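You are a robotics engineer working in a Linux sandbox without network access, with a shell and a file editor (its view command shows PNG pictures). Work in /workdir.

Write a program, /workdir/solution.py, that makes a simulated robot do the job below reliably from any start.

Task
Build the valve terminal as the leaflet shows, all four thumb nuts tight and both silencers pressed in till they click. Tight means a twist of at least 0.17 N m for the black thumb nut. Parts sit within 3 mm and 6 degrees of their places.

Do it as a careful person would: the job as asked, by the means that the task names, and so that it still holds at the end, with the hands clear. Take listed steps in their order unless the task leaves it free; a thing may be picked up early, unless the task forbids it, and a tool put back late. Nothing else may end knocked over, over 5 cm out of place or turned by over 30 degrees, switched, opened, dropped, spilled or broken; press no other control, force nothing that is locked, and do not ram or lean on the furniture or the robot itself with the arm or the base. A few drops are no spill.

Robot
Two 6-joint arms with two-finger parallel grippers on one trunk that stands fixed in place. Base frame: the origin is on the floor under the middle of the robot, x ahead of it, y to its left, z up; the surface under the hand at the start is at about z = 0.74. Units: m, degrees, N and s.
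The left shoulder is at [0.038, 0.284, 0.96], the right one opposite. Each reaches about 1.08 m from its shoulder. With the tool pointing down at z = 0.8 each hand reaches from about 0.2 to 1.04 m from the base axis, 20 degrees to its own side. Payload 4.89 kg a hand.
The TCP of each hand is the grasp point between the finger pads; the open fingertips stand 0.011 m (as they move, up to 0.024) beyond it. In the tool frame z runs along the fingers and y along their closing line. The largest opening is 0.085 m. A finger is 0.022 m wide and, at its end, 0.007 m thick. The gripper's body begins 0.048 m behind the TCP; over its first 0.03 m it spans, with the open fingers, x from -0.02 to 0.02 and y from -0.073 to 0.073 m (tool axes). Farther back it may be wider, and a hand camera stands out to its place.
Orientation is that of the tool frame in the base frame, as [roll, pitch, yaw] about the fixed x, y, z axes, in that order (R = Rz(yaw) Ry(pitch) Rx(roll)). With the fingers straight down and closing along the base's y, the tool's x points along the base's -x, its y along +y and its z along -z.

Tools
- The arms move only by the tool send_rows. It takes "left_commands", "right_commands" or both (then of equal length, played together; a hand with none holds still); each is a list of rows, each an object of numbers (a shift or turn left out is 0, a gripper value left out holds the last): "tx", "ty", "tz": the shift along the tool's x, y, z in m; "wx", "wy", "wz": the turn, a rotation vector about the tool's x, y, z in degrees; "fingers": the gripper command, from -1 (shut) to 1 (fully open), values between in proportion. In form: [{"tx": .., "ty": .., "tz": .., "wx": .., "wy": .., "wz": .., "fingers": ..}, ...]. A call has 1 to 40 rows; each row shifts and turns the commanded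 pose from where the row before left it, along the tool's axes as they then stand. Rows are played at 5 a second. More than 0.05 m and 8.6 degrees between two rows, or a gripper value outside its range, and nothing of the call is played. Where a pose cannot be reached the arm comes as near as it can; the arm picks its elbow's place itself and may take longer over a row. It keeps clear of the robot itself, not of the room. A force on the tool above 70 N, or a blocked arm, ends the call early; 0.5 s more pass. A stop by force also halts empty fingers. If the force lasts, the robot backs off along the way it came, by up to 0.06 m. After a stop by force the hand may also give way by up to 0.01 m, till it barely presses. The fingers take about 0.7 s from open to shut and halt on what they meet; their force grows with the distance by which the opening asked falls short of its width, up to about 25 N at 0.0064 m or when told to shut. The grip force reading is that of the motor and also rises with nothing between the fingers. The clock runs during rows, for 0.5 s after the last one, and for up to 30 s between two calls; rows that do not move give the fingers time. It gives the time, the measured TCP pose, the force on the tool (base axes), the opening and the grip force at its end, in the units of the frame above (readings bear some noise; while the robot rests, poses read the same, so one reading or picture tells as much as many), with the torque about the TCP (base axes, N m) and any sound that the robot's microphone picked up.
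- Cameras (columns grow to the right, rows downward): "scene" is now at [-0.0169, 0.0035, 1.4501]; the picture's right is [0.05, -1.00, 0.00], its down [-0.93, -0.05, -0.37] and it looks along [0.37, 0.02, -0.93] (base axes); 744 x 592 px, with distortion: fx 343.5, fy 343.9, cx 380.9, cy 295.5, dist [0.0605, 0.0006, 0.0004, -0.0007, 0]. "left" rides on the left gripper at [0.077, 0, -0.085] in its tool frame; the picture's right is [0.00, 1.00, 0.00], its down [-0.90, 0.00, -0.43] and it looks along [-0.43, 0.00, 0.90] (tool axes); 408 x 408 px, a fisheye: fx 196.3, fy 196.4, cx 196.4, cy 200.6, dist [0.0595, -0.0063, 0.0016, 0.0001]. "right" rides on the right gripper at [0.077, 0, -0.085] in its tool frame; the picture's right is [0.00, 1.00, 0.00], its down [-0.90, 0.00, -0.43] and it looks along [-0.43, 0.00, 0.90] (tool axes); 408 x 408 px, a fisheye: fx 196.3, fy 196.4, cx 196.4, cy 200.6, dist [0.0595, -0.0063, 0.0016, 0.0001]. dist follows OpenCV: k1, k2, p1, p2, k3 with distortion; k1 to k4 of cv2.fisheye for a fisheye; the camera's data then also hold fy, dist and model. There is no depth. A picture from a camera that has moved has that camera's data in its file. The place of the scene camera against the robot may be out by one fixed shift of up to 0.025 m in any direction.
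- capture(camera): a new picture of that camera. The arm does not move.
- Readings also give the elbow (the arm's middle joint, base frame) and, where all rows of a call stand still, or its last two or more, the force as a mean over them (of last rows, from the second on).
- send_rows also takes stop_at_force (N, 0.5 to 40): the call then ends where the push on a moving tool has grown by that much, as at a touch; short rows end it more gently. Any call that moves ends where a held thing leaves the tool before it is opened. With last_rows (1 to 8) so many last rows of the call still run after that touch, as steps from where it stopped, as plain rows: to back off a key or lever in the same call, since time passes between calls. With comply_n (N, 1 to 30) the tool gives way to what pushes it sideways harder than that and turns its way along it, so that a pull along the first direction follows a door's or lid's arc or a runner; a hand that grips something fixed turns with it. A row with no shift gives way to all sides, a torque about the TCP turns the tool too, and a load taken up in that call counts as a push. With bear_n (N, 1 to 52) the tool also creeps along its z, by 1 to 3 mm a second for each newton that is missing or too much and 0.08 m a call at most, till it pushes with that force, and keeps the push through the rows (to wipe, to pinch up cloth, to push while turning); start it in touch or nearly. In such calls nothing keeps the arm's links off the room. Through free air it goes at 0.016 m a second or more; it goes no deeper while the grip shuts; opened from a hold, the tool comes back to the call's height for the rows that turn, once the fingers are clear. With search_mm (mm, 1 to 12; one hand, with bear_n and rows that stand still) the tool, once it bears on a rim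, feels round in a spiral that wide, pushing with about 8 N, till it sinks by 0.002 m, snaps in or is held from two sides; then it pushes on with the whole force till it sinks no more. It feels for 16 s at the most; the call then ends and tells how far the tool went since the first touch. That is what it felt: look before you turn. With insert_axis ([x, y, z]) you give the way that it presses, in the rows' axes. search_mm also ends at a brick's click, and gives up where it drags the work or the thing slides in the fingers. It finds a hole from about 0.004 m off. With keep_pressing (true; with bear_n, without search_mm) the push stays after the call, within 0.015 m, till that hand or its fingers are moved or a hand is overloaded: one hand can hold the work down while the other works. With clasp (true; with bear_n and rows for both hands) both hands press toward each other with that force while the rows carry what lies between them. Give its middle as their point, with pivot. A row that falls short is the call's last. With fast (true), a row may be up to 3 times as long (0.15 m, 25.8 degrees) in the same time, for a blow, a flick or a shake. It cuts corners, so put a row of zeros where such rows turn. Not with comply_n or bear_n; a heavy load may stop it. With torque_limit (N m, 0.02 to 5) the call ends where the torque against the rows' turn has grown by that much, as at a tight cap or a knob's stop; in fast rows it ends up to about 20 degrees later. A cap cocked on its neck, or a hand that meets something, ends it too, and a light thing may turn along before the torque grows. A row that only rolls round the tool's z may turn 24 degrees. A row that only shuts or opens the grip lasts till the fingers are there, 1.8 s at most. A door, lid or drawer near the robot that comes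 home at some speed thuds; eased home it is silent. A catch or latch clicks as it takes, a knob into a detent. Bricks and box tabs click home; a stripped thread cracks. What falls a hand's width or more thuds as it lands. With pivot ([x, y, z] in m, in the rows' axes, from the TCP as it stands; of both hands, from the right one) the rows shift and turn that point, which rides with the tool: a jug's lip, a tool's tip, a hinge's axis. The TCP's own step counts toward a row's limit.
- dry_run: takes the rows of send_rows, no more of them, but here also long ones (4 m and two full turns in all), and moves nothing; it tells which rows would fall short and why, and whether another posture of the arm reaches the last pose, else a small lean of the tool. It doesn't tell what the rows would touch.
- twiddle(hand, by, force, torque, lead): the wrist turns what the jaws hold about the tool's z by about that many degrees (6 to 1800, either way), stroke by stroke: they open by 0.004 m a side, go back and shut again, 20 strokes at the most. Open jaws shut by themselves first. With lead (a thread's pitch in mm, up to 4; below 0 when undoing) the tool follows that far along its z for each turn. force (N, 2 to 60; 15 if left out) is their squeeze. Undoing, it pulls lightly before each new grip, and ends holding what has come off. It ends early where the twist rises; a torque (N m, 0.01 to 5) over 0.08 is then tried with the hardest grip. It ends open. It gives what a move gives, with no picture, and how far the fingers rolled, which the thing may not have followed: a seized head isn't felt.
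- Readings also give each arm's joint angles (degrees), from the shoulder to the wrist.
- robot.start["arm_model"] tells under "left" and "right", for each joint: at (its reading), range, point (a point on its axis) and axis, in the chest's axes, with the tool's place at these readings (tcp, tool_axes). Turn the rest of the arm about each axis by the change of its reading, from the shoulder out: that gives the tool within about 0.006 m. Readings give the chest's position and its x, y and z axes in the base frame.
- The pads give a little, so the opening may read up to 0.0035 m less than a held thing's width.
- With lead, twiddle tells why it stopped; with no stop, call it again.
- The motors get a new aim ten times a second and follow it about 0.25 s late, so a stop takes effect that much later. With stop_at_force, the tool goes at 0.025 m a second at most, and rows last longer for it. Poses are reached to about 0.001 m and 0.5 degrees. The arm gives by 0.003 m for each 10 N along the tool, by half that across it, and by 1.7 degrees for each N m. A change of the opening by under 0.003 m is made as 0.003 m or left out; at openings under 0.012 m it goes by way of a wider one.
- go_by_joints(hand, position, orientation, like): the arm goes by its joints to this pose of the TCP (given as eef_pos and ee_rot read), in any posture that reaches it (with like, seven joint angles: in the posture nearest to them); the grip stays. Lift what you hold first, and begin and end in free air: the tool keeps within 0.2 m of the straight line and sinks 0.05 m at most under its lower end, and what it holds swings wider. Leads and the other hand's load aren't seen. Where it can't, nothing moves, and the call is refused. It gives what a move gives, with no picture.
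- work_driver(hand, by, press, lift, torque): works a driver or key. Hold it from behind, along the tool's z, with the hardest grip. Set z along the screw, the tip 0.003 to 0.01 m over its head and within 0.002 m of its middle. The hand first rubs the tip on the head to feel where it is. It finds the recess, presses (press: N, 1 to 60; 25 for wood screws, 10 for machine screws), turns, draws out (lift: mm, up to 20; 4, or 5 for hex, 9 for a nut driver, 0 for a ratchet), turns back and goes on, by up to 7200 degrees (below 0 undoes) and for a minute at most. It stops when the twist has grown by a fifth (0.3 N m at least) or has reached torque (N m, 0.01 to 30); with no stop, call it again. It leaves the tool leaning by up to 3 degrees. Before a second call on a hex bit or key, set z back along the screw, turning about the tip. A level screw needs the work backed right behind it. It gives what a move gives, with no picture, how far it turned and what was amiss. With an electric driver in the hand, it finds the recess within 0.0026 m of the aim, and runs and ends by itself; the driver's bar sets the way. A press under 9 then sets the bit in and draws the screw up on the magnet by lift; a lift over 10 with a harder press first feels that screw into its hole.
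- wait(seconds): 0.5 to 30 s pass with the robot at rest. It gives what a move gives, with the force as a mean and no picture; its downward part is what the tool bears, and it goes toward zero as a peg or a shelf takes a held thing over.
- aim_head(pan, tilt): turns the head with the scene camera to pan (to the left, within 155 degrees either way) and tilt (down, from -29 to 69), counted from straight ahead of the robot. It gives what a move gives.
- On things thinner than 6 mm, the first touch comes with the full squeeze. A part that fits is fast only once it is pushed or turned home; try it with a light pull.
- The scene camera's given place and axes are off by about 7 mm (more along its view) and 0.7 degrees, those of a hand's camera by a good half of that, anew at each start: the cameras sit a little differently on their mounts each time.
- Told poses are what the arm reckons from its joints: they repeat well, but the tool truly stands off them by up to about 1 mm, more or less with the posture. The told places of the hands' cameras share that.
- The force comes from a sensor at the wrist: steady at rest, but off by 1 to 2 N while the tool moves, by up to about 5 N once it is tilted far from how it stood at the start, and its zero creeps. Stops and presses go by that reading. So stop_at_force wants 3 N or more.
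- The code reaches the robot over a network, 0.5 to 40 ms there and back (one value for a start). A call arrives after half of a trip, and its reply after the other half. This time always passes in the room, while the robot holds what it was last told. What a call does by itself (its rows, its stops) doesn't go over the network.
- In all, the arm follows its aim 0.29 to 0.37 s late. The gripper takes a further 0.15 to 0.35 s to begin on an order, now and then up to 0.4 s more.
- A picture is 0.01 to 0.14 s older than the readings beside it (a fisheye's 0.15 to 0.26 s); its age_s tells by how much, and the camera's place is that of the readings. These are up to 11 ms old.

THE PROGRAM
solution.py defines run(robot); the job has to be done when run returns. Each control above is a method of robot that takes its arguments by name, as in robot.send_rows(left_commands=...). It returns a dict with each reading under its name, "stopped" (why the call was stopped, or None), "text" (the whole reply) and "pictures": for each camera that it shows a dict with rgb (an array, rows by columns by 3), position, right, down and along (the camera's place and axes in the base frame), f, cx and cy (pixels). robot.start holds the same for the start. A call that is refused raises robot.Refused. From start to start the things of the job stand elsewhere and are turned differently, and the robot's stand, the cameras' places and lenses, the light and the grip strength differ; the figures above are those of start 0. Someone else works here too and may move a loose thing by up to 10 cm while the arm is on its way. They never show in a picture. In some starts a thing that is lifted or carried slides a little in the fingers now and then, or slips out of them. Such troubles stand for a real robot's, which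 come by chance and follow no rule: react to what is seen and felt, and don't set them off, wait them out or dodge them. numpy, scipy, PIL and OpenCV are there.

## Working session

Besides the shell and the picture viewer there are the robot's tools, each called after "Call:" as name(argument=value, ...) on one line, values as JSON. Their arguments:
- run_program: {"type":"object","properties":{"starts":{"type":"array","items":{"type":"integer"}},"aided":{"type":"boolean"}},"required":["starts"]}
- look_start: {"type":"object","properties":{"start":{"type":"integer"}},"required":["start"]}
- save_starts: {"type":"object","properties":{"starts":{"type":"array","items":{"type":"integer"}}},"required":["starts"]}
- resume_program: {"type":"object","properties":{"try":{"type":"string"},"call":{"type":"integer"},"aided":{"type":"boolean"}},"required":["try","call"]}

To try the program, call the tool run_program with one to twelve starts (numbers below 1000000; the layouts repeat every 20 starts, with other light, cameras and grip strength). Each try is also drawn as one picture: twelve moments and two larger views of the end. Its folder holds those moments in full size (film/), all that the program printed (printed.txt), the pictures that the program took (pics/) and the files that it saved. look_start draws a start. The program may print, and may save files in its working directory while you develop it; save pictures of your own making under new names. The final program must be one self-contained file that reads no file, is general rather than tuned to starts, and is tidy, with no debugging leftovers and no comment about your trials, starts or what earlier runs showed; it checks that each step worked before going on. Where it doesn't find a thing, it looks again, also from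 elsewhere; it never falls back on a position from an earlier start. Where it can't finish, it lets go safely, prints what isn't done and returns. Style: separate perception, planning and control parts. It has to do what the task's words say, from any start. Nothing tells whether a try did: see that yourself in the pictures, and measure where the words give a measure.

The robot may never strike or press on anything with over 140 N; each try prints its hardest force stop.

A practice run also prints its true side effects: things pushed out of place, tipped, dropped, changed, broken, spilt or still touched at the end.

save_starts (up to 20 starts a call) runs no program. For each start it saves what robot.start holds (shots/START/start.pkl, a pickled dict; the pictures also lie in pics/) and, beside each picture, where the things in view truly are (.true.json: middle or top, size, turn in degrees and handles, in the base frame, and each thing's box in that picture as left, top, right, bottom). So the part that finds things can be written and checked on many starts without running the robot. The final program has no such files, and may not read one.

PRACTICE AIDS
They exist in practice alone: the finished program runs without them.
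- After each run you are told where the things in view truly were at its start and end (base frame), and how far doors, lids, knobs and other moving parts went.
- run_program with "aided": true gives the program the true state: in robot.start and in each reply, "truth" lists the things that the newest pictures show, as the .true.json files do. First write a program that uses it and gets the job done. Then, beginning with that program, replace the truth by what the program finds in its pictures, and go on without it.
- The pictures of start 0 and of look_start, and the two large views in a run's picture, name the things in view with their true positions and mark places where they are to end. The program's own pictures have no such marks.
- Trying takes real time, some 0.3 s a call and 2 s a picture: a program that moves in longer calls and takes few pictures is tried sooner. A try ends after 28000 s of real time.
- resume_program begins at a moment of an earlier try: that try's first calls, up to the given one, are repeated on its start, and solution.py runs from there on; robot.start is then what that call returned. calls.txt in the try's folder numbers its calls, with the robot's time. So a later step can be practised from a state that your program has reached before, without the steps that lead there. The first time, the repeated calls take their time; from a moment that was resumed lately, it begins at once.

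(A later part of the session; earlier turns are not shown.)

```bash
cd /workdir; ls -la . dev dev/src runs; cat runs/007_start5/printed.txt | cut -c1-260 | head -150
```

```text
.:
total 56
drwxr-xr-x  8 agent agent  4096 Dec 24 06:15 .
drwxr-xr-x 22 root  root   4096 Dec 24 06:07 ..
drwxr-xr-x  3 agent agent  4096 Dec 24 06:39 dev
drwxr-xr-x  2 agent agent  4096 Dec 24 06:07 pics
drwxr-xr-x  8 agent agent  4096 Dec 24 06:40 runs
drwxr-xr-x 22 agent agent  4096 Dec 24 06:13 shots
-rw-r--r--  1 agent agent 20594 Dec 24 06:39 solution.py
drwxr-xr-x  3 agent agent  4096 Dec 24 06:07 start0
drwxr-xr-x  2 agent agent  4096 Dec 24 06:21 tmp

dev:
total 108
drwxr-xr-x 3 agent agent  4096 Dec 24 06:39 .
drwxr-xr-x 8 agent agent  4096 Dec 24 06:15 ..
-rw-r--r-- 1 agent agent  2479 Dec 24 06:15 base0.py
-rw-r--r-- 1 agent agent   432 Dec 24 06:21 cal.pkl
-rw-r--r-- 1 agent agent   260 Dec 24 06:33 cal5r.pkl
-rw-r--r-- 1 agent agent  1441 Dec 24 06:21 cam.py
-rw-r--r-- 1 agent agent  2981 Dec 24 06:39 ctl0.py
-rw-r--r-- 1 agent agent  4883 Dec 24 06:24 eng0.py
-rw-r--r-- 1 agent agent  1016 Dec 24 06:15 ex1.py
-rw-r--r-- 1 agent agent  1981 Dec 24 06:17 ex2.py
-rw-r--r-- 1 agent agent  2141 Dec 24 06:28 ex3.py
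-rw-r--r-- 1 agent agent  1141 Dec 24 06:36 ex4.py
-rw-r--r-- 1 agent agent  2798 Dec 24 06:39 ex5.py
-rw-r--r-- 1 agent agent  1244 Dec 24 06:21 m1.py
-rw-r--r-- 1 agent agent  1673 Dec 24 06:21 m2.py
-rw-r--r-- 1 agent agent  1405 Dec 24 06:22 m3.py
-rw-r--r-- 1 agent agent  1624 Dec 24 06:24 m4.py
-rw-r--r-- 1 agent agent  1751 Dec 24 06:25 m5.py
-rw-r--r-- 1 agent agent   776 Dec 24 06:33 m6.py
-rw-r--r-- 1 agent agent  1278 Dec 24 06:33 m7.py
-rw-r--r-- 1 agent agent 10380 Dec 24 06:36 per0.py
drwxr-xr-x 2 agent agent  4096 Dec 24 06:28 src
-rw-r--r-- 1 agent agent  1204 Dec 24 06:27 t_ik.py
-rw-r--r-- 1 agent agent   958 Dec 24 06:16 viz.py

dev/src:
total 16
drwxr-xr-x 2 agent agent 4096 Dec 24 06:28 .
drwxr-xr-x 3 agent agent 4096 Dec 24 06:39 ..
-rw-r--r-- 1 agent agent 2111 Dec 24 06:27 a_geom.py
-rw-r--r-- 1 agent agent 2324 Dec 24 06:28 k_arm.py

runs:
total 32
drwxr-xr-x 8 agent agent 4096 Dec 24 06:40 .
drwxr-xr-x 8 agent agent 4096 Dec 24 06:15 ..
drwxr-xr-x 3 agent agent 4096 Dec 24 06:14 002_start6
drwxr-xr-x 4 agent agent 4096 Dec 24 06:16 003_start5
drwxr-xr-x 4 agent agent 4096 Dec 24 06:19 004_start6
drwxr-xr-x 4 agent agent 4096 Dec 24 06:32 005_start5
drwxr-xr-x 4 agent agent 4096 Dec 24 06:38 006_start5
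drwxr-xr-x 4 agent agent 4096 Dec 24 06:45 007_start5
delta mm [-0.634   2.4282  0.7848] deg [ 0.0164 -0.0813 -0.0107] M [  0.4315  -0.0199   0.7903 -89.8872] pitch [0.052 0.012] tilt [0.     0.0005] rms 0.11406482462211481 0.06324425633433944 rad 0.003825658885948972
p [0.5318 0.2954 0.752 ] rpy [ 0.  0. -2.] {} mad 0.14 [0. 0.]
at t 24.9 p [0.5317 0.2957 0.7857] e [-0.1  0.3 -0.3] [-0.1  0.1  0.3] F [0.3, 0.0, 0.3] M [0.0, 0.05, 0.0] w 0.0464 0.0 [] 
p [0.5321 0.296  0.752 ] rpy [ 0.   0.  -1.6] {} mad 0.37 [0. 0.]
shut t 26.5 p [0.5317 0.2957 0.7858] e [-0.1  0.3 -0.2] [-0.1  0.1  0.3] F [-0.1, 0.0, 1.4] M [-0.07, 0.07, -0.01] w 0.0259 25.8 [] 
up t 28.4 p [0.5322 0.2956 0.95  ] e [0.4 0.2 0. ] [-0.1  0.1  0.3] F [0.2, 0.3, -1.9] M [-0.04, 0.03, -0.01] w 0.0259 25.4 [] 
over t 34.2 p [0.4317 0.0838 0.8997] e [-0.3 -0.3 75.7] [-0.1 -0.   0.1] F [0.2, -0.3, -1.0] M [0.03, 0.01, 0.0] w 0.0259 25.8 [] 
  down t 38.0 p [0.4324 0.0846 0.8303] e [0.4 0.5 6.3] [-0.  -0.   0.1] F [-0.1, -0.3, -1.3] M [0.03, -0.02, 0.0] w 0.0259 26.0 [] STOP
open t 39.3 p [0.4324 0.0846 0.8304] e [0.4 0.5 6.4] [-0.  -0.   0.1] F [0.0, 0.2, 0.4] M [-0.03, 0.01, 0.0] w 0.0365 0.0 [] 
   truth [([0.433, 0.085, 0.812], -90.0, 0, [0.79, 0.834])]
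p [0.2839 0.1041 0.752 ] rpy [  0.    0.  -17.5] {} mad 0.11 [ 0. -0.]
at t 47.3 p [0.2844 0.1041 0.7863] e [0.5 0.  0.3] [0.2 0.2 0.1] F [-0.1, -0.3, 0.3] M [0.04, -0.01, 0.0] w 0.0483 0.1 [] 
p [0.2841 0.1041 0.752 ] rpy [ -0.    0.  -17.7] {} mad 0.16 [-0. -0.]
shut t 48.8 p [0.2843 0.1041 0.7864] e [0.4 0.  0.4] [0.2 0.2 0.1] F [0.1, -0.4, 0.5] M [0.03, -0.01, 0.0] w 0.0281 25.4 [] 
up t 50.8 p [0.2846 0.1035 0.9499] e [ 0.7 -0.6 -0.1] [0.2 0.2 0.1] F [-0.2, -0.1, -0.9] M [0.0, -0.03, -0.01] w 0.0281 25.8 [] 
over t 56.4 p [0.4563 0.0848 0.8996] e [-0.1  0.6 45. ] [-0.1  0.4 -0.1] F [0.6, -0.6, 0.0] M [0.08, 0.09, 0.0] w 0.0281 25.6 [] 
  down t 59.3 p [0.4568 0.0841 0.8562] e [ 0.4 -0.1  1.6] [-0.1 -0.  -0.1] F [0.8, 0.0, 0.9] M [0.02, 0.01, 0.0] w 0.0281 25.6 [] STOP
open t 60.6 p [0.4556 0.0843 0.8562] e [-0.8  0.1  1.6] [-0.1 -0.  -0.1] F [0.5, 0.1, 0.3] M [-0.03, 0.06, -0.01] w 0.0383 0.0 [] 
   truth [([0.251, 0.268, 0.767], 50.0, 0, [0.752, 0.782]), ([0.464, 0.084, 0.835], -90.0, 0, [0.82, 0.85]), ([0.392, 0.394, 0.762], -172.0, 18, [0.74, 0.785])]
p [ 0.328  -0.1496  0.752 ] rpy [ -0.   -0.  -92.5] {} mad 0.21 [-0.  0.]
at t 68.0 p [ 0.328  -0.1497  0.7804] e [-0.  -0.1  0.4] [-0.1 -0.2  0.1] F [0.2, -0.3, 0.4] M [0.04, 0.02, -0.01] w 0.0451 0.1 [] 
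p [ 0.3277 -0.1497  0.752 ] rpy [ -0.   -0.  -92.1] {} mad 0.28 [-0.  0.]
shut t 69.5 p [ 0.328  -0.1497  0.7804] e [-0.  -0.1  0.4] [-0.1 -0.2  0.1] F [0.1, -0.3, 0.4] M [0.01, 0.02, -0.01] w 0.0248 25.4 [] 
up t 71.5 p [ 0.3278 -0.15    0.9505] e [-0.2 -0.4  0.5] [-0.1 -0.2  0.1] F [0.1, -0.2, 0.0] M [0.03, 0.02, 0.0] w 0.0248 25.8 [] 
[0.     0.0003 0.0284]
over t 76.2 p [0.4567 0.0838 0.8955] e [ 0.1 -0.4 16.8] [-0.3 -0.  -0.1] F [0.1, -0.3, 0.0] M [0.03, 0.03, 0.01] w 0.0248 25.8 [] 
  down t 78.3 p [0.4567 0.0842 0.8844] e [0.1 0.  5.7] [-0.3 -0.  -0.1] F [0.1, -0.1, 0.2] M [0.07, -0.02, 0.01] w 0.0248 25.6 [] STOP
   truth [([0.277, -0.367, 0.759], -151.0, 0, [0.752, 0.767]), ([0.49, -0.218, 0.759], -16.0, 0, [0.752, 0.767]), ([0.556, -0.362, 0.75], 122.0, 24, [0.736, 0.763]), ([0.457, 0.084, 0.863], 3.0, 0, [0.856, 0.871])]
t: 78.3
left_eef_pos: [0.4567, 0.0842, 0.8844]
left_ee_rot: [-179.7, 0.0, -180.0]
left_force: [0.1, -0.1, 0.2]
left_torque: [0.07, -0.02, 0.01]
left_width: 0.0248
left_grasp_force: 25.6
left_joint angles: [25.2, 13.3, 0.0, 115.8, 129.2, 89.8, 25.2]
left_elbow: [0.1448, 0.3718, 1.374]
right_eef_pos: [0.3996, -0.5504, 1.2997]
right_ee_rot: [-179.9, 0.1, -180.0]
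right_force: [0.3, 0.2, -0.2]
right_torque: [-0.02, 0.06, 0.0]
right_width: 0.0853
right_grasp_force: 0.0
right_joint angles: [-42.6, -15.6, 0.0, 79.6, 64.1, 90.0, -42.6]
right_elbow: [-0.0191, -0.337, 1.3689]
left joints allow a turn about the tool's z of: [200.0, -150.0]
chest position: [-0.0001, 0.0001, 0.96]
chest axes: [[1.0, 0.0, 0.0], [0.0, 1.0, 0.0], [0.0, 0.0, 1.0]]
head pan, tilt: [0.3, 60.9]
stopped in row 8 (left hand): the force on the tool changed by as much as was asked; the commanded pose now lies on the row's line, as far along as the tool got
twiddle t 98.8 p [0.457  0.0839 0.8838] e [ 0.4 -0.3  5.1] [  -0.3   -0.2 -179.6] F [0.1, -0.4, 0.2] M [0.06, 0.01, -0.01] w 0.0381 0.0 ['fingers rolled: 360.0', 'strokes: 3'] 
[25.2, 13.4, 0.0, 115.7, 129.0, 89.8, -154.3]
   truth [([0.277, -0.367, 0.759], -151.0, 0, [0.752, 0.767]), ([0.49, -0.218, 0.759], -16.0, 0, [0.752, 0.767]), ([0.556, -0.362, 0.75], 122.0, 24, [0.736, 0.763]), ([0.457, 0.084, 0.862], 4.0, 0, [0.855, 0.87])]
twiddle t 128.4 p [0.4562 0.084  0.8828] e [-0.4 -0.2  4.1] [  -0.6    0.5 -179.3] F [-0.1, 0.0, 0.5] M [-0.01, -0.01, 0.0] w 0.0381 0.1 ['fingers rolled: 360.0', 'strokes: 3'] 
[25.4, 13.6, 0.0, 115.5, 128.6, 90.1, -153.7]
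   truth [([0.277, -0.367, 0.759], -152.0, 0, [0.752, 0.767]), ([0.49, -0.218, 0.759], -17.0, 0, [0.752, 0.767]), ([0.556, -0.362, 0.75], 122.0, 24, [0.736, 0.763]), ([0.457, 0.084, 0.861], 4.0, 0, [0.854, 0.869])]
twiddle t 193.3 p [0.4569 0.0839 0.8819] e [ 0.3 -0.3  3.2] [   0.1    0.9 -178.6] F [0.5, 0.1, 0.6] M [-0.01, 0.08, 0.01] w 0.0381 0.1 ['fingers rolled: 900.0', 'strokes: 6'] 
[25.6, 13.7, 0.0, 115.6, 129.2, 90.6, -152.8]
   truth [([0.277, -0.367, 0.759], -152.0, 0, [0.752, 0.767]), ([0.49, -0.218, 0.759], -17.0, 0, [0.752, 0.767]), ([0.556, -0.362, 0.75], 122.0, 23, [0.736, 0.763]), ([0.457, 0.084, 0.859], -174.0, 0, [0.851, 0.866])]
twiddle t 252.0 p [0.4565 0.0842 0.8817] e [-0.1  0.   3. ] [  0.5   0.6 -40.8] F [0.2, 0.1, 0.8] M [-0.01, 0.04, 0.01] w 0.0375 0.0 ['fingers rolled: 559.0', 'strokes: 6', 'stopped: the twist at the wrist rose to the torque asked for'] STOP
[25.5, 13.8, 0.0, 115.4, 128.7, 90.5, -15.1]
   truth [([0.277, -0.367, 0.759], -152.0, 0, [0.752, 0.767]), ([0.49, -0.218, 0.759], -17.0, 0, [0.752, 0.767]), ([0.556, -0.362, 0.75], 122.0, 22, [0.736, 0.763]), ([0.457, 0.084, 0.857], -23.0, 0, [0.85, 0.865])]
   truth [([0.277, -0.367, 0.759], -152.0, 0, [0.752, 0.767]), ([0.49, -0.218, 0.759], -17.0, 0, [0.752, 0.767]), ([0.556, -0.362, 0.75], 122.0, 22, [0.736, 0.763]), ([0.457, 0.084, 0.857], -23.0, 0, [0.85, 0.865])]
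p [ 0.279  -0.1039  0.752 ] rpy [  0.    0.  -88.5] {} mad 0.25 [0. 0.]
at t 259.8 p [ 0.2795 -0.1032  0.8082] e [0.5 0.7 0.2] [ 0.  -0.3  0.1] F [0.4, 0.3, 0.5] M [-0.04, 0.06, 0.01] w 0.0375 0.1 [] 
p [ 0.2794 -0.104   0.752 ] rpy [  0.    0.  -87.9] {} mad 0.18 [-0.  0.]
shut t 261.3 p [ 0.2795 -0.1032  0.8083] e [0.5 0.7 0.3] [ 0.  -0.3  0.1] F [0.3, 0.0, 0.7] M [-0.02, 0.05, 0.01] w 0.0181 25.7 [] 
up t 263.2 p [ 0.279  -0.1033  0.9502] e [-0.   0.6  0.2] [ 0.1 -0.3  0.1] F [0.3, -0.3, -0.2] M [0.04, 0.05, 0.0] w 0.0181 25.5 [] 
[0.     0.0001 0.0562]
over t 267.4 p [ 0.4077 -0.1287  0.8712] e [-0.2  0.2 22.7] [ 0.1 -0.1 -0.1] F [0.1, 0.1, 0.5] M [-0.01, 0.03, 0.02] w 0.0181 25.8 [] 
  down t 270.5 p [ 0.4085 -0.1289  0.8512] e [0.6 0.  2.7] [-0.3 -0.2 -0. ] F [0.3, -0.8, 0.3] M [-0.03, 0.02, 0.01] w 0.0175 25.9 [] STOP
   truth [([0.408, -0.129, 0.822], -165.0, 1, [0.795, 0.85]), ([0.524, -0.309, 0.779], 52.0, 0, [0.752, 0.807])]
bear 10 t 272.2 p [ 0.4088 -0.1293  0.8494] e [ 0.9 -0.4  0.9] [-0.3 -0.2 -0. ] F [1.8, -1.1, 8.4] M [-0.02, 0.08, 0.0] w 0.0175 25.8 [] 
   truth [([0.408, -0.13, 0.821], -165.0, 1, [0.793, 0.848]), ([0.524, -0.309, 0.779], 52.0, 0, [0.752, 0.807])]
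bear 18 t 273.9 p [ 0.4085 -0.1298  0.8483] e [ 0.6 -0.9 -0.2] [-0.1 -0.  -0. ] F [-2.5, 0.4, 18.1] M [0.05, 0.12, 0.04] w 0.0175 25.5 ['heard: snap'] 
   truth [([0.408, -0.13, 0.82], -165.0, 0, [0.792, 0.847]), ([0.524, -0.309, 0.779], 52.0, 0, [0.752, 0.807])]
bear 26 t 275.7 p [ 0.4086 -0.1298  0.8482] e [ 0.7 -0.9 -0.3] [-0.2 -0.  -0.1] F [-3.5, 2.3, 24.7] M [0.05, 0.2, 0.02] w 0.0175 25.6 [] 
   truth [([0.408, -0.13, 0.82], -166.0, 0, [0.792, 0.847]), ([0.524, -0.309, 0.779], 52.0, 0, [0.752, 0.807])]
   truth [([0.408, -0.13, 0.82], -166.0, 0, [0.792, 0.847]), ([0.524, -0.309, 0.779], 52.0, 0, [0.752, 0.807])]
```

```bash
cd /workdir/dev; cat src/a_geom.py src/k_arm.py ctl0.py
```

```text
import itertools
from dataclasses import dataclass, field

import cv2
import numpy as np
from scipy import ndimage
from scipy.optimize import least_squares
from scipy.spatial.transform import Rotation

# =====================================================================================
# Geometry.  Lengths are in metres, angles in degrees, poses are 4 x 4 matrices.
# =====================================================================================

MM = 0.001
X, Y, Z = np.eye(3)
HANDS = ("left", "right")


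def unit(v):
    return v / (np.linalg.norm(v, axis=-1, keepdims=True) + 1e-12)


def pose(position=(0, 0, 0), rotation=np.eye(3)):
    result = np.eye(4)
    result[:3, :3], result[:3, 3] = rotation, position
    return result


def spin(vector):
    """The rotation matrix of a rotation vector."""
    return cv2.Rodrigues(np.radians(np.asarray(vector, float)))[0]


def spin_of(rotation):
    return Rotation.from_matrix(rotation).as_rotvec(degrees=True)


def turned(vector):
    return pose(rotation=spin(vector))


def shifted(frame, by):
    return pose(frame[:3, 3] + by, frame[:3, :3])


def inverse(frame):
    return pose(-frame[:3, :3].T @ frame[:3, 3], frame[:3, :3].T)


def carry(frame, points):
    return np.asarray(points, float) @ frame[:3, :3].T + frame[:3, 3]


def angle_between(a, b):
    return np.degrees(np.arccos(np.clip(unit(a) @ unit(b), -1, 1)))


def swing(a, b):
    """The rotation vector of the shortest turn from direction a to direction b."""
    return unit(np.cross(a, b)) * angle_between(a, b)


def heading(vector):
    return np.degrees(np.arctan2(vector[1], vector[0]))


def wrap(angle):
    return (angle + 180) % 360 - 180


def gap(a, b):
    """Distance and angle between two poses."""
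    return np.linalg.norm(a[:3, 3] - b[:3, 3]), np.linalg.norm(spin_of(a[:3, :3].T @ b[:3, :3]))


FINGERS_DOWN = np.diag([-1.0, 1.0, -1.0])


def pointing_down(position, yaw=0.0, lean=0.0):
    """A tool pose. At yaw 0 the camera is on the robot's side; a positive lean raises it."""
    return pose(position, spin(Z * yaw) @ spin(Y * lean) @ FINGERS_DOWN)


class Arm:
    """Kinematics of one arm in its elbow-up posture."""

    def __init__(self, model, chest):
        points, axes = np.array(model["point"]) + chest, np.array(model["axis"])
        self.side = -axes[0][2]
        self.base = points[0]
        self.range = np.delete(np.array(model["range"]), 2, axis=0)
        across = axes[1]
        in_plane = lambda v: np.linalg.norm(np.cross(v, across))
        self.upper = in_plane(points[3] - points[1])
        self.fore = in_plane(points[4] - points[3])
        tcp, along = np.array(model["tcp"]) + chest, np.array(model["tool_axes"])[2]
        self.tool = (tcp - points[5]) @ along
        wrist = tcp - self.tool * along
        self.link = (wrist - points[5]) @ axes[5] * self.side
        self.offset = (wrist - self.base) @ across

    def solve(self, tool):
        """Joint angles and the chain of joint centres for a tool pose; None if out of reach."""
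        along = tool[:3, 2]
        wrist = tool[:3, 3] - self.tool * along
        reach = wrist - self.base
        radius = np.hypot(*reach[:2])
        if radius < abs(self.offset) + 0.02:
            return None
        pan = np.arctan2(reach[1], reach[0]) - np.arcsin(self.offset / radius)
        out, across = np.array([np.cos(pan), np.sin(pan), 0]), np.array([-np.sin(pan), np.cos(pan), 0])
        link = unit(np.cross(along, across))
        target = reach - self.link * link
        r, h = target @ out, target[2]
        bend = (r * r + h * h - self.upper ** 2 - self.fore ** 2) / (2 * self.upper * self.fore)
        if abs(bend) > 1:
            return None
        elbow = np.arccos(bend)
        lift = np.arctan2(r, h) - np.arctan2(self.fore * np.sin(elbow), self.upper + self.fore * bend)
        pitch = np.arctan2(-link[2], link @ out)
        roll = np.arctan2(tool[:3, 1] @ link, -tool[:3, 0] @ link)
        joints = np.degrees([-self.side * pan, lift, elbow, lift + elbow - pitch,
                             np.arccos(-self.side * (along @ across)), -self.side * roll])
        shoulder = self.base + self.offset * across
        knee = self.upper * (np.sin(lift) * out + np.cos(lift) * Z)
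        chain = np.array([shoulder, shoulder + knee, self.base + knee,
                          self.base + r * out + h * Z, self.base + target, wrist])
        return joints, chain


import pickle, time
class Rig:
    def __init__(s, robot):
        s.robot=robot; s.now=dict(robot.start); s.shots=[]
        s.hands={h:Hand(s,h) for h in HANDS}
    def call(s,name,**a):
        r=getattr(s.robot,name)(**a); s.now.update(r); return r
    def snap(s,cam,tag=''):
        r=s.robot.capture(camera=cam); d=dict(r['pictures'][cam]); d.update(tag=tag,cam=cam,truth=r.get('truth'),read={k:v for k,v in s.now.items() if k not in('pictures','truth','arm_model')})
        s.shots.append(d); return d
    def save(s): pickle.dump(s.shots,open('shots.pkl','wb'))
class Hand:
    def __init__(s,rig,name):
        s.rig,s.name=rig,name; s.arm=Arm(rig.robot.start['arm_model'][name],np.array(rig.now['chest position'])); s.aim=s.tool
    def read(s,k): return s.rig.now[s.name+'_'+k]
    @property
    def tool(s): return pose(s.read('eef_pos'),Rotation.from_euler('xyz',s.read('ee_rot'),degrees=True).as_matrix())
    def path(s,a,b,step=0.045,turn=8.0):
        def split(T):
            sw=swing(-Z,T[:3,2]); y=heading((spin(sw).T@T[:3,:3]@FINGERS_DOWN)[:,0]); j=s.arm.solve(T)
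            if j is not None:
                ref=s.arm.side*(j[0][5]-j[0][0]); y=ref+wrap(y-ref)
            return np.r_[T[:3,3],sw,y]
        u,v=split(a),split(b); d=v-u
        n=max(1,int(np.ceil(max(np.linalg.norm(d[:3])/step,np.linalg.norm(d[3:])/turn))))
        return [pose(w[:3],spin(w[3:6])@spin(Z*w[6])@FINGERS_DOWN) for w in u+d*np.arange(1,n+1)[:,None]/n]
    def play(s,poses,fingers=None,**o):
        rows=[]; a=s.aim
        for T in poses:
            d=inverse(a)@T; a=T; rows.append(dict(zip(('tx','ty','tz','wx','wy','wz'),map(float,np.r_[d[:3,3],spin_of(d[:3,:3])]))))
        if fingers is not None: rows[0]['fingers']=float(fingers)
        for i in range(0,len(rows),40):
            r=s.rig.call('send_rows',**{s.name+'_commands':rows[i:i+40]},**o)
            if r['stopped']: break
        s.aim=s.tool if r['stopped'] or 'bear_n' in o else a
        return r
    def move(s,T,rest=2,step=0.045,**o):
        return s.play(s.path(s.aim,T,step)+[T]*rest,**o)
    def grip(s,w,rest=1):
        return s.play([s.aim]*rest,fingers=-1 if w<=0 else min(1,2*w/0.085-1))
    def show(s,tag,ref=None):
        T=s.tool; ref=s.aim if ref is None else ref; n=s.rig.now
        print(tag,'t',n['t'],'p',np.round(T[:3,3],4),'e',np.round((T[:3,3]-ref[:3,3])*1e3,1),np.round(spin_of(T[:3,:3]@ref[:3,:3].T),1),'F',s.read('force'),'M',s.read('torque'),'w',s.read('width'),s.read('grasp_force'),[l[:220] for l in n['text'].split('\n') if not l.startswith(('left','right','chest','head','t:')) and 'as much as was asked' not in l],'STOP' if n['stopped'] else '')
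    def look(s,target,dist,yaw=0,lean=0,tag=''):
        T=pointing_down((0,0,0),yaw,lean); T[:3,3]=np.array(target)-carry(T,np.array([0.077,0,-0.085])+np.array([-0.431,0,0.902])*dist)
        r=s.move(T)
        if r['stopped'] or gap(s.tool,T)[0]>0.002: s.show('look short',T)
        return s.rig.snap(s.name,tag)
```

```bash
cd /workdir/dev; cat per0.py ex5.py viz.py
```

```text
import numpy as np, cv2, pickle
from scipy.spatial.transform import Rotation as Rot
from scipy.optimize import least_squares
def rv(v): return Rot.from_rotvec(v).as_matrix()
def Rz(a): return Rot.from_euler('z', a, degrees=True).as_matrix()
class Cam:
    def __init__(s,d,delta=None):
        s.d=d; s.rgb=d['rgb']
        R=np.stack([d['right'],d['down'],d['along']],1); u,_,vt=np.linalg.svd(R); s.R0=u@vt; s.p0=np.array(d['position'])
        s.set(np.zeros(6) if delta is None else delta)
    def set(s,dl):
        s.p=s.p0+s.R0@dl[:3]; s.R=s.R0@rv(dl[3:]); return s
    def proj(s,P):
        q=(np.asarray(P)-s.p)@s.R; d=s.d; k=d['dist']
        if d['model']=='fisheye':
            r=np.hypot(q[...,0],q[...,1])+1e-12; th=np.arctan2(r,q[...,2])
            td=th*(1+k[0]*th**2+k[1]*th**4+k[2]*th**6+k[3]*th**8)
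            return np.stack([d['f']*td*q[...,0]/r+d['cx'],d['fy']*td*q[...,1]/r+d['cy']],-1)
        x=q[...,0]/q[...,2]; y=q[...,1]/q[...,2]; r2=x*x+y*y; g=1+k[0]*r2+k[1]*r2**2+k[4]*r2**3
        return np.stack([d['f']*(x*g+2*k[2]*x*y+k[3]*(r2+2*x*x))+d['cx'],d['fy']*(y*g+k[2]*(r2+2*y*y)+2*k[3]*x*y)+d['cy']],-1)
    def ortho(s,origin,U,V,nu,nv,res):
        a,b=np.meshgrid((np.arange(nu)-(nu-1)/2)*res,(np.arange(nv)-(nv-1)/2)*res)
        P=np.asarray(origin)+a[...,None]*np.asarray(U)+b[...,None]*np.asarray(V)
        uv=s.proj(P).astype('f4')
        return cv2.remap(s.rgb,uv[...,0],uv[...,1],cv2.INTER_CUBIC)
def dots(c,M,R,model):
    out=[]
    for i,m in enumerate(model):
        P=M+R@m
        res=0.00025; n=41
        cen=P
        for it in range(2):
            g=c.ortho(cen,R[:,0],R[:,1],n,n,res).mean(2)
            gs=cv2.GaussianBlur(g,(0,0),6); y,x=np.unravel_index(gs.argmin(),gs.shape)
            cen=cen+R[:,0]*(x-20)*res+R[:,1]*(y-20)*res
        n=45
        g=c.ortho(cen,R[:,0],R[:,1],n,n,res).mean(2)
        yy,xx=np.mgrid[:n,:n]-22; rr=np.hypot(xx,yy)
        bg=np.median(g[(rr>19)&(rr<22)]); fg=np.median(g[rr<8])
        if np.percentile(g[(rr>19)&(rr<22)],5)<0.6*bg or fg>=0.7*bg: continue
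        w=np.clip((bg-g)/(bg-fg),0,1)*(rr<20); w=np.clip((w-0.2)/0.6,0,1)
        cen=cen+R[:,0]*(w*xx).sum()/w.sum()*res+R[:,1]*(w*yy).sum()/w.sum()*res
        out.append((i,c.proj(cen),np.sqrt(w.sum()/np.pi)*res))
    return out
def model(px,py): return np.array([[-0.104+px*i,py*j-0.003,0] for i in range(4) for j in (-1,0,1)])
def calib(C,M,yaw,free=True):
    x=np.r_[np.zeros(6),M,yaw,0.052,0.012,0,0]
    for it in range(3):
        R=Rz(x[9]); obs=[]
        for c in C:
            c.set(x[:6]); obs.append(dots(c,x[6:9],R,model(x[10],x[11])))
        def res(x):
            R=rv([x[12],x[13],0])@Rz(x[9]); m=model(x[10],x[11]) if free else model(0.052,0.012); r=[]
            for c,o in zip(C,obs):
                c.set(x[:6]); 
                if o: r.append((c.proj(x[6:9]+m[[i for i,_,_ in o]]@R.T)-np.array([u for _,u,_ in o])).ravel())
            r=np.concatenate(r); r=r/(1+(r/0.5)**2)**0.25
            return np.r_[r,x[:3]*1/0.004,x[3:6]*1/0.007,x[12:14]*1/0.002,(x[10:12]-[0.052,0.012])*(100 if free else 1e6)]
        s=least_squares(res,x,x_scale='jac'); x=s.x
    r=res(x)
    print('delta mm',x[:3]*1e3,'deg',np.degrees(x[3:6]),'M',x[6:10],'pitch',x[10:12],'tilt',np.degrees(x[12:]),'rms',np.sqrt(np.mean(r**2)),np.median(abs(r)),'rad',np.median([q for o in obs for _,_,q in o]))
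    k=0
    for c,o in []:
        e=r[k:k+2*len(o)].reshape(-1,2); k+=2*len(o); print('  ',len(o),np.round(np.median(e,0),2),np.round(e.std(0),2))
    return x
from scipy.spatial import ConvexHull
class Solid:
    def __init__(s, lo, hi, paint, smooth=False, flat=False):
        # prism between two polygons (counter-clockwise seen from hi)
        lo,hi=np.array(lo,float),np.array(hi,float); n=len(lo)
        s.V=np.vstack([lo,hi]); s.paint=paint; c=s.V.mean(0)
        def nrm(a,b,d):
            v=np.cross(b-a,d-a); v/=np.linalg.norm(v); return v if v@(a-c)>0 else -v
        N=[nrm(lo[i],lo[(i+1)%n],hi[i]) for i in range(n)]+[nrm(*lo[:3]),nrm(*hi[:3])]
        s.N=np.array(N); s.d=(s.V@s.N.T).max(0)
        s.E=[(hi[i],hi[(i+1)%n],N[i],N[n+1],False) for i in range(n)]
        if flat: s.E=[(a,b,nb,nb,False) for a,b,na,nb,_ in s.E]
        else:
            s.E+=[(lo[i],lo[(i+1)%n],N[i],N[n],False) for i in range(n)]+[(lo[i],hi[i],N[i-1],N[i],smooth) for i in range(n)]
    def hit(s,o,D):
        den=D@s.N.T; num=s.d-o@s.N.T
        t=num/np.where(abs(den)<1e-12,1e-12,den)
        t0=np.where(den<0,t,-np.inf).max(-1); t1=np.where(den>=0,t,np.inf).min(-1)
        return np.where((t0<t1)&(t0>0),t0,np.inf)
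def box(x0,x1,y0,y1,z0,z1,paint,**k):
    q=[(x0,y0),(x1,y0),(x1,y1),(x0,y1)]
    return Solid([(*p,z0) for p in q],[(*p,z1) for p in q],paint,**k)
def cyl(x,y,r,z0,z1,paint,r1=None,n=32,**k):
    a=np.arange(n)*2*np.pi/n; u=np.c_[np.cos(a),np.sin(a)]; r1=r1 or r
    return Solid(np.c_[u*r+[x,y],np.full(n,z0)],np.c_[u*r1+[x,y],np.full(n,z1)],paint,smooth=True,**k)
def samples(solids,counts=None):
    P,T,A,B,S,I,cn=[],[],[],[],[],[],[]; k=0
    for i,s in enumerate(solids):
        for a,b,na,nb,sm in s.E:
            L=np.linalg.norm(b-a); n=counts[k] if counts else max(1,int(L/1.0)); cn.append(n); k+=1
            f=(np.arange(n)+.5)/n
            P.append(a+f[:,None]*(b-a)); T+=[(b-a)/L]*n; A+=[na]*n; B+=[nb]*n; S+=[sm]*n; I+=[i]*n
    return np.vstack(P),np.array(T),np.array(A),np.array(B),np.array(S),np.array(I),cn
def visible(solids,sm,o):
    P,T,A,B,S,I,_=sm; D=P-o; fa=(A*D).sum(1)<0; fb=(B*D).sum(1)<0
    v=np.where(S,fa^fb,fa|fb)
    for i,s in enumerate(solids):
        v&=(I==i)|(s.hit(o,D)>0.997)
    return v
def edges(c,uv,nr,w):
    t=np.arange(-w-1,w+1.01,0.25); q=(uv[:,None]+t[None,:,None]*nr[:,None]).astype('f4')
    tg=np.c_[-nr[:,1],nr[:,0]].astype('f4')
    pr=sum(cv2.remap(c.rgb.astype('f4'),q[...,0]+k*tg[:,:1],q[...,1]+k*tg[:,1:],cv2.INTER_CUBIC) for k in (-1,0,1))/3
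    g=np.linalg.norm(pr[:,8:]-pr[:,:-8],axis=2); t=t[4:-4]
    k=(g*np.exp(-0.5*(t/(w))**2))[:,1:-1].argmax(1)+1; i=np.arange(len(k))
    a,b,d=g[i,k-1],g[i,k],g[i,k+1]; den=a-2*b+d
    off=np.clip(np.where(den<-1e-6,0.5*(a-d)/np.minimum(den,-1e-6),0),-2,2)
    return t[k]+0.25*off, b*(den<0)*(abs(off)<1.5)
def fit(C,build,dims,free,p,R,sig=(1,1,1,1,1,1),ws=(3,3,2,2,1.5,1.5,1.2),pv=0.3):
    dims=dict(dims); cn=None; V=np.zeros((len(C),2))
    for w in ws:
        sol=build(**dims); sm=samples(sol); cn=sm[6]
        dP=[]
        for f in free:
            d2=dict(dims); d2[f]+=0.01; dP.append((samples(build(**d2),cn)[0]-sm[0])/0.01)
        J=[];r=[];W=[]
        for ci,c in enumerate(C):
            v=visible(sol,sm,R.T@(c.p-p)*1000); X=sm[0][v]@R.T/1000
            uv=c.proj(p+X); tg=c.proj(p+X+sm[1][v]@R.T*1e-4)-uv; tg/=np.linalg.norm(tg,axis=1)[:,None]; nr=np.c_[-tg[:,1],tg[:,0]]
            G=np.stack([((c.proj(p+X+e*1e-5)-uv)*nr).sum(1)/1e-2 for e in np.eye(3)],1)  # px per mm
            e,g=edges(c,uv+V[ci],nr,w)
            jv=np.zeros((len(e),2*len(C))); jv[:,2*ci:2*ci+2]=nr
            J.append(np.c_[G,np.cross(X*1000,G)*np.pi/180,np.array([((d[v]@R.T)*G).sum(1) for d in dP]).T.reshape(len(e),-1),jv]); r.append(e); W.append(np.clip((g-8)/25,0,1))
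        J=np.vstack(J); r=np.concatenate(r); W0=np.concatenate(W); x=np.zeros(J.shape[1])
        L=np.r_[1/np.array(sig)**2,np.full(len(free),0.3),np.full(2*len(C),1/pv**2)]
        for it in range(5):
            W=W0/(1+((r-J@x)/(0.25*w))**2)
            x=np.linalg.solve(J.T@(J*W[:,None])+np.diag(L),J.T@(W*r)-L*np.r_[np.zeros(6+len(free)),V.ravel()])
        p=p+x[:3]/1000; R=rv(np.radians(x[3:6]))@R
        for f,d in zip(free,x[6:]): dims[f]+=d
        V+=x[6+len(free):].reshape(-1,2)
    print('p',np.round(p,4),'rpy',np.round(Rot.from_matrix(R).as_euler('xyz',degrees=True),1),{k:round(float(v),2) for k,v in dims.items()},'mad',round(np.median(abs(r[W0>.5])),2),np.round(V.ravel(),1))
    return dims,p,R,V
def overlay(c,sol,p,R,V=(0,0),k=5,half=55,cen=None):
    sm=samples(sol); v=visible(sol,sm,R.T@(c.p-p)*1000); uv=c.proj(p+sm[0][v]@R.T/1000)+V
    u0=np.round(c.proj(p if cen is None else cen)).astype(int)-half
    im=cv2.warpAffine(c.rgb,np.array([[k,0,-u0[0]*k],[0,k,-u0[1]*k]],float),(2*half*k,2*half*k),flags=cv2.INTER_CUBIC)
    im=(255*(im/255)**0.7).astype('u1')
    for q in np.round((uv-u0)*k).astype(int): cv2.circle(im,tuple(map(int,q)),0,(255,255,0),-1)
    return im[::-1,::-1]

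a_=np.radians(25.5); MR=np.array([[0,1,0],[-np.cos(a_),0,-np.sin(a_)],[-np.sin(a_),0,np.cos(a_)]]).T; MP=np.array([0.077,0,-0.0843])
def viaT(s):
    s=dict(s); r=s['read']; h=s['cam']; R=Rot.from_euler('xyz',r[h+'_ee_rot'],degrees=True).as_matrix()
    s['position']=r[h+'_eef_pos']+R@MP; s['right'],s['down'],s['along']=(R@MR).T; return s
def m_valve(): return [box(-13,13,-45,45,0,30,1),box(-12,12,-44,8,30,44,1),cyl(0,24,3.2,30,30.01,2,flat=True),box(-11,11,-21.5,-5.5,44,44.01,3,flat=True)]
def m_plate(): return [box(-13,13,-45,45,0,16,1),cyl(0,24,3.2,16,16.01,2,flat=True),cyl(0,-30,3.2,16,16.01,2,flat=True)]
def m_coil(): return [box(-14,14,-16,16,0,30,1),box(-11,11,16,30,5,25,1),cyl(0,0,3.2,30,30.01,2,flat=True)]
def m_nut(): return [cyl(0,0,12.5,5,15,1),cyl(0,0,3.2,15,15.01,2,flat=True)]
def m_sil(): return [cyl(0,0,4,0,16,1),cyl(0,0,9,16,52,1),cyl(0,0,9,52,55,1,r1=7)]
def calibrate(g,h,M,yaw):
    c=M+Rz(yaw)@[-0.026,0,0]; C=[]
    for z,y in ((0.90,-110),(0.90,-20),(0.96,70)):
        h.move(pointing_down(c*[1,1,0]+[0,0,z],y*h.arm.side)); C.append(Cam(viaT(g.snap(h.name,'man'))))
    C.append(Cam(viaT(h.look(c,0.22,0,-20,'man'))))
    x=calib(C,M+Rz(yaw)@[0,-0.001,0],yaw,False); R=Rz(x[9])
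    h.delta=x[:6]; h.M=pose(x[6:9]+R@[0,0.001,0],R)
def fetch(g,h,model,P,G,w,flat=True):
    hov=shifted(P@G,Z*0.07)
    h.move(shifted(h.aim,Z*max(0,0.94-h.aim[2,3])),rest=0); h.move(shifted(hov,Z*(0.94-hov[2,3])),rest=0,fingers=2*(w+0.02)/0.085-1); h.move(hov); h.aim=h.tool
    c=Cam(viaT(g.snap(h.name,'hover')),h.delta)
    _,p,R,_=fit([c],model,{},[],P[:3,3],P[:3,:3],sig=(3,3,.01,.01,.01,3),pv=0.001); P=pose(p,R)
    h.move(P@G); h.show('at')
    c=Cam(viaT(g.snap(h.name,'at')),h.delta)
    _,p,R,_=fit([c],model,{},[],P[:3,3],P[:3,:3],sig=(3,3,.01,.01,.01,3),pv=0.001,ws=(2,2,1.5)); P=pose(p,R)
    G=inverse(P)@h.tool
    h.grip(0); h.show('shut'); g.snap(h.name,'shut')
    h.move(shifted(h.aim,Z*(0.95-h.aim[2,3]))); h.show('up'); g.snap(h.name,'up')
    return G
def run(robot):
    np.set_printoptions(precision=4,suppress=True,linewidth=200)
    g=Rig(robot); L,R=g.hands['left'],g.hands['right']
    T=robot.start['truth']; get=lambda n:[t for t in T if t['name']==n]
    M=np.array(get('valve manifold')[0]['centre']); M[2]=0.79
    R.move(pointing_down((0.40,-0.55,1.3)))
    h=L; calibrate(g,h,M,-90)
    def over(S,G,up):
        A=shifted(S@G,Z*up)
        h.move(shifted(A,Z*(0.96-A[2,3])),rest=0); h.move(shifted(A,Z*0.004)); h.aim=h.tool; h.move(A); g.snap(h.name,'over'); h.show('over',S@G)
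    def tr(n):
        d=g.snap(h.name,'after'); print('   truth',[(t['centre'],t['yaw'],t['tilt'],t['foot_top_z']) for t in d['truth'] if t['name']==n])
    v=get('blue valve')[0]
    P=pose(np.array(v['centre'])-Z*0.022,Rz(v['yaw']))
    G0=pointing_down((0,0,0.034),90); G=fetch(g,h,m_valve,P,G0,0.026)
    G[0,3]=0; G[:3,:3]=G0[:3,:3]
    S=h.M@pose((-0.104,0,0)); over(S,G,0.075)
    h.move(shifted(S@G,-Z*0.003),step=0.005,rest=0,stop_at_force=5); h.show('  down',S@G)
    h.grip(0.036); h.show('open',S@G); h.move(shifted(h.aim,Z*0.09)); tr('blue valve')
    v=get('solenoid coil')[1]
    P=pose(np.array(v['centre'])-Z*0.015+Rz(v['yaw'])@[0,-0.007,0],Rz(v['yaw']))
    G0=pointing_down((0,0,0.034),90); G=fetch(g,h,m_coil,P,G0,0.028)
    G[0,3]=0; G[:3,:3]=G0[:3,:3]
    S=h.M@pose((-0.104,0.024,0.030)); over(S,G,0.045)
    h.move(shifted(S@G,-Z*0.003),step=0.005,rest=0,stop_at_force=5); h.show('  down',S@G)
    h.grip(0.038); h.show('open',S@G); h.move(shifted(h.aim,Z*0.09)); tr('solenoid coil')
    v=get('black thumb nut')[3]
    P=pose(np.array(v['centre'])-Z*0.007,Rz(-90))
    G0=pointing_down((0,0,0.028),90); G=fetch(g,h,m_nut,P,G0,0.025)
    G[0,3]=0; G[:3,:3]=G0[:3,:3]; print(G[:3,3])
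    S=h.M@pose((-0.104,0.024,0.060)); over(S,G,0.016)
    h.move(shifted(S@G,-Z*0.003),step=0.002,rest=0,stop_at_force=4); h.show('  down',S@G); tr('black thumb nut')
    print(g.now['text'])
    for k in range(6):
        r=g.call('twiddle',hand='left',by=360 if k<2 else 900,lead=1.0,torque=0.25,force=15); h.aim=h.tool; h.show('twiddle',S@G); print(h.read('joint angles')); tr('black thumb nut')
        if 'twist' in r['text'] : break
    h.move(shifted(h.aim,Z*0.09)); tr('black thumb nut')
    v=get('white silencer')[0]
    P=pose(np.array(v['centre'])-Z*0.027,Rz(-90))
    G0=pointing_down((0,0,0.056),90); G=fetch(g,h,m_sil,P,G0,0.018)
    G[0,3]=0; G[:3,:3]=G0[:3,:3]; print(G[:3,3])
    S=h.M@pose((0.109,-0.025,0.002)); over(S,G,0.022)
    h.move(shifted(S@G,-Z*0.003),step=0.002,rest=0,stop_at_force=4); h.show('  down',S@G); tr('white silencer')
    for f in (10,18,26):
        h.play([h.aim]*5,bear_n=f); h.show(f'bear {f}',S@G); tr('white silencer')
    h.grip(0.03); h.move(shifted(h.aim,Z*0.09)); tr('white silencer')
    g.save()
import numpy as np, cv2, pickle
from PIL import Image
def undist(d, size=700, f=500, R=None):
    # perspective view, rolled 180 deg so that up is up
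    u,v=np.meshgrid(np.arange(size)-size/2,np.arange(size)-size/2)
    ray=np.stack([-u,-v,np.full_like(u,f)],-1).astype(float)
    r=np.hypot(ray[...,0],ray[...,1])+1e-9; th=np.arctan2(r,ray[...,2]); k=d['dist']
    td=th*(1+k[0]*th**2+k[1]*th**4+k[2]*th**6+k[3]*th**8)
    mx=d['f']*td*ray[...,0]/r+d['cx']; my=d['fy']*td*ray[...,1]/r+d['cy']
    return cv2.remap(d['rgb'],mx.astype('f4'),my.astype('f4'),cv2.INTER_CUBIC)
def grid(ims, n, path):
    ims=list(ims)
    h=max(i.shape[0] for i in ims); w=max(i.shape[1] for i in ims)
    ims=[np.pad(i if i.ndim==3 else np.dstack([i]*3),((0,h-i.shape[0]),(0,w-i.shape[1]),(0,0))) for i in ims]
    while len(ims)%n: ims.append(np.zeros_like(ims[0]))
    Image.fromarray(np.vstack([np.hstack(ims[i:i+n]) for i in range(0,len(ims),n)]).astype('u1')).save(path)
```

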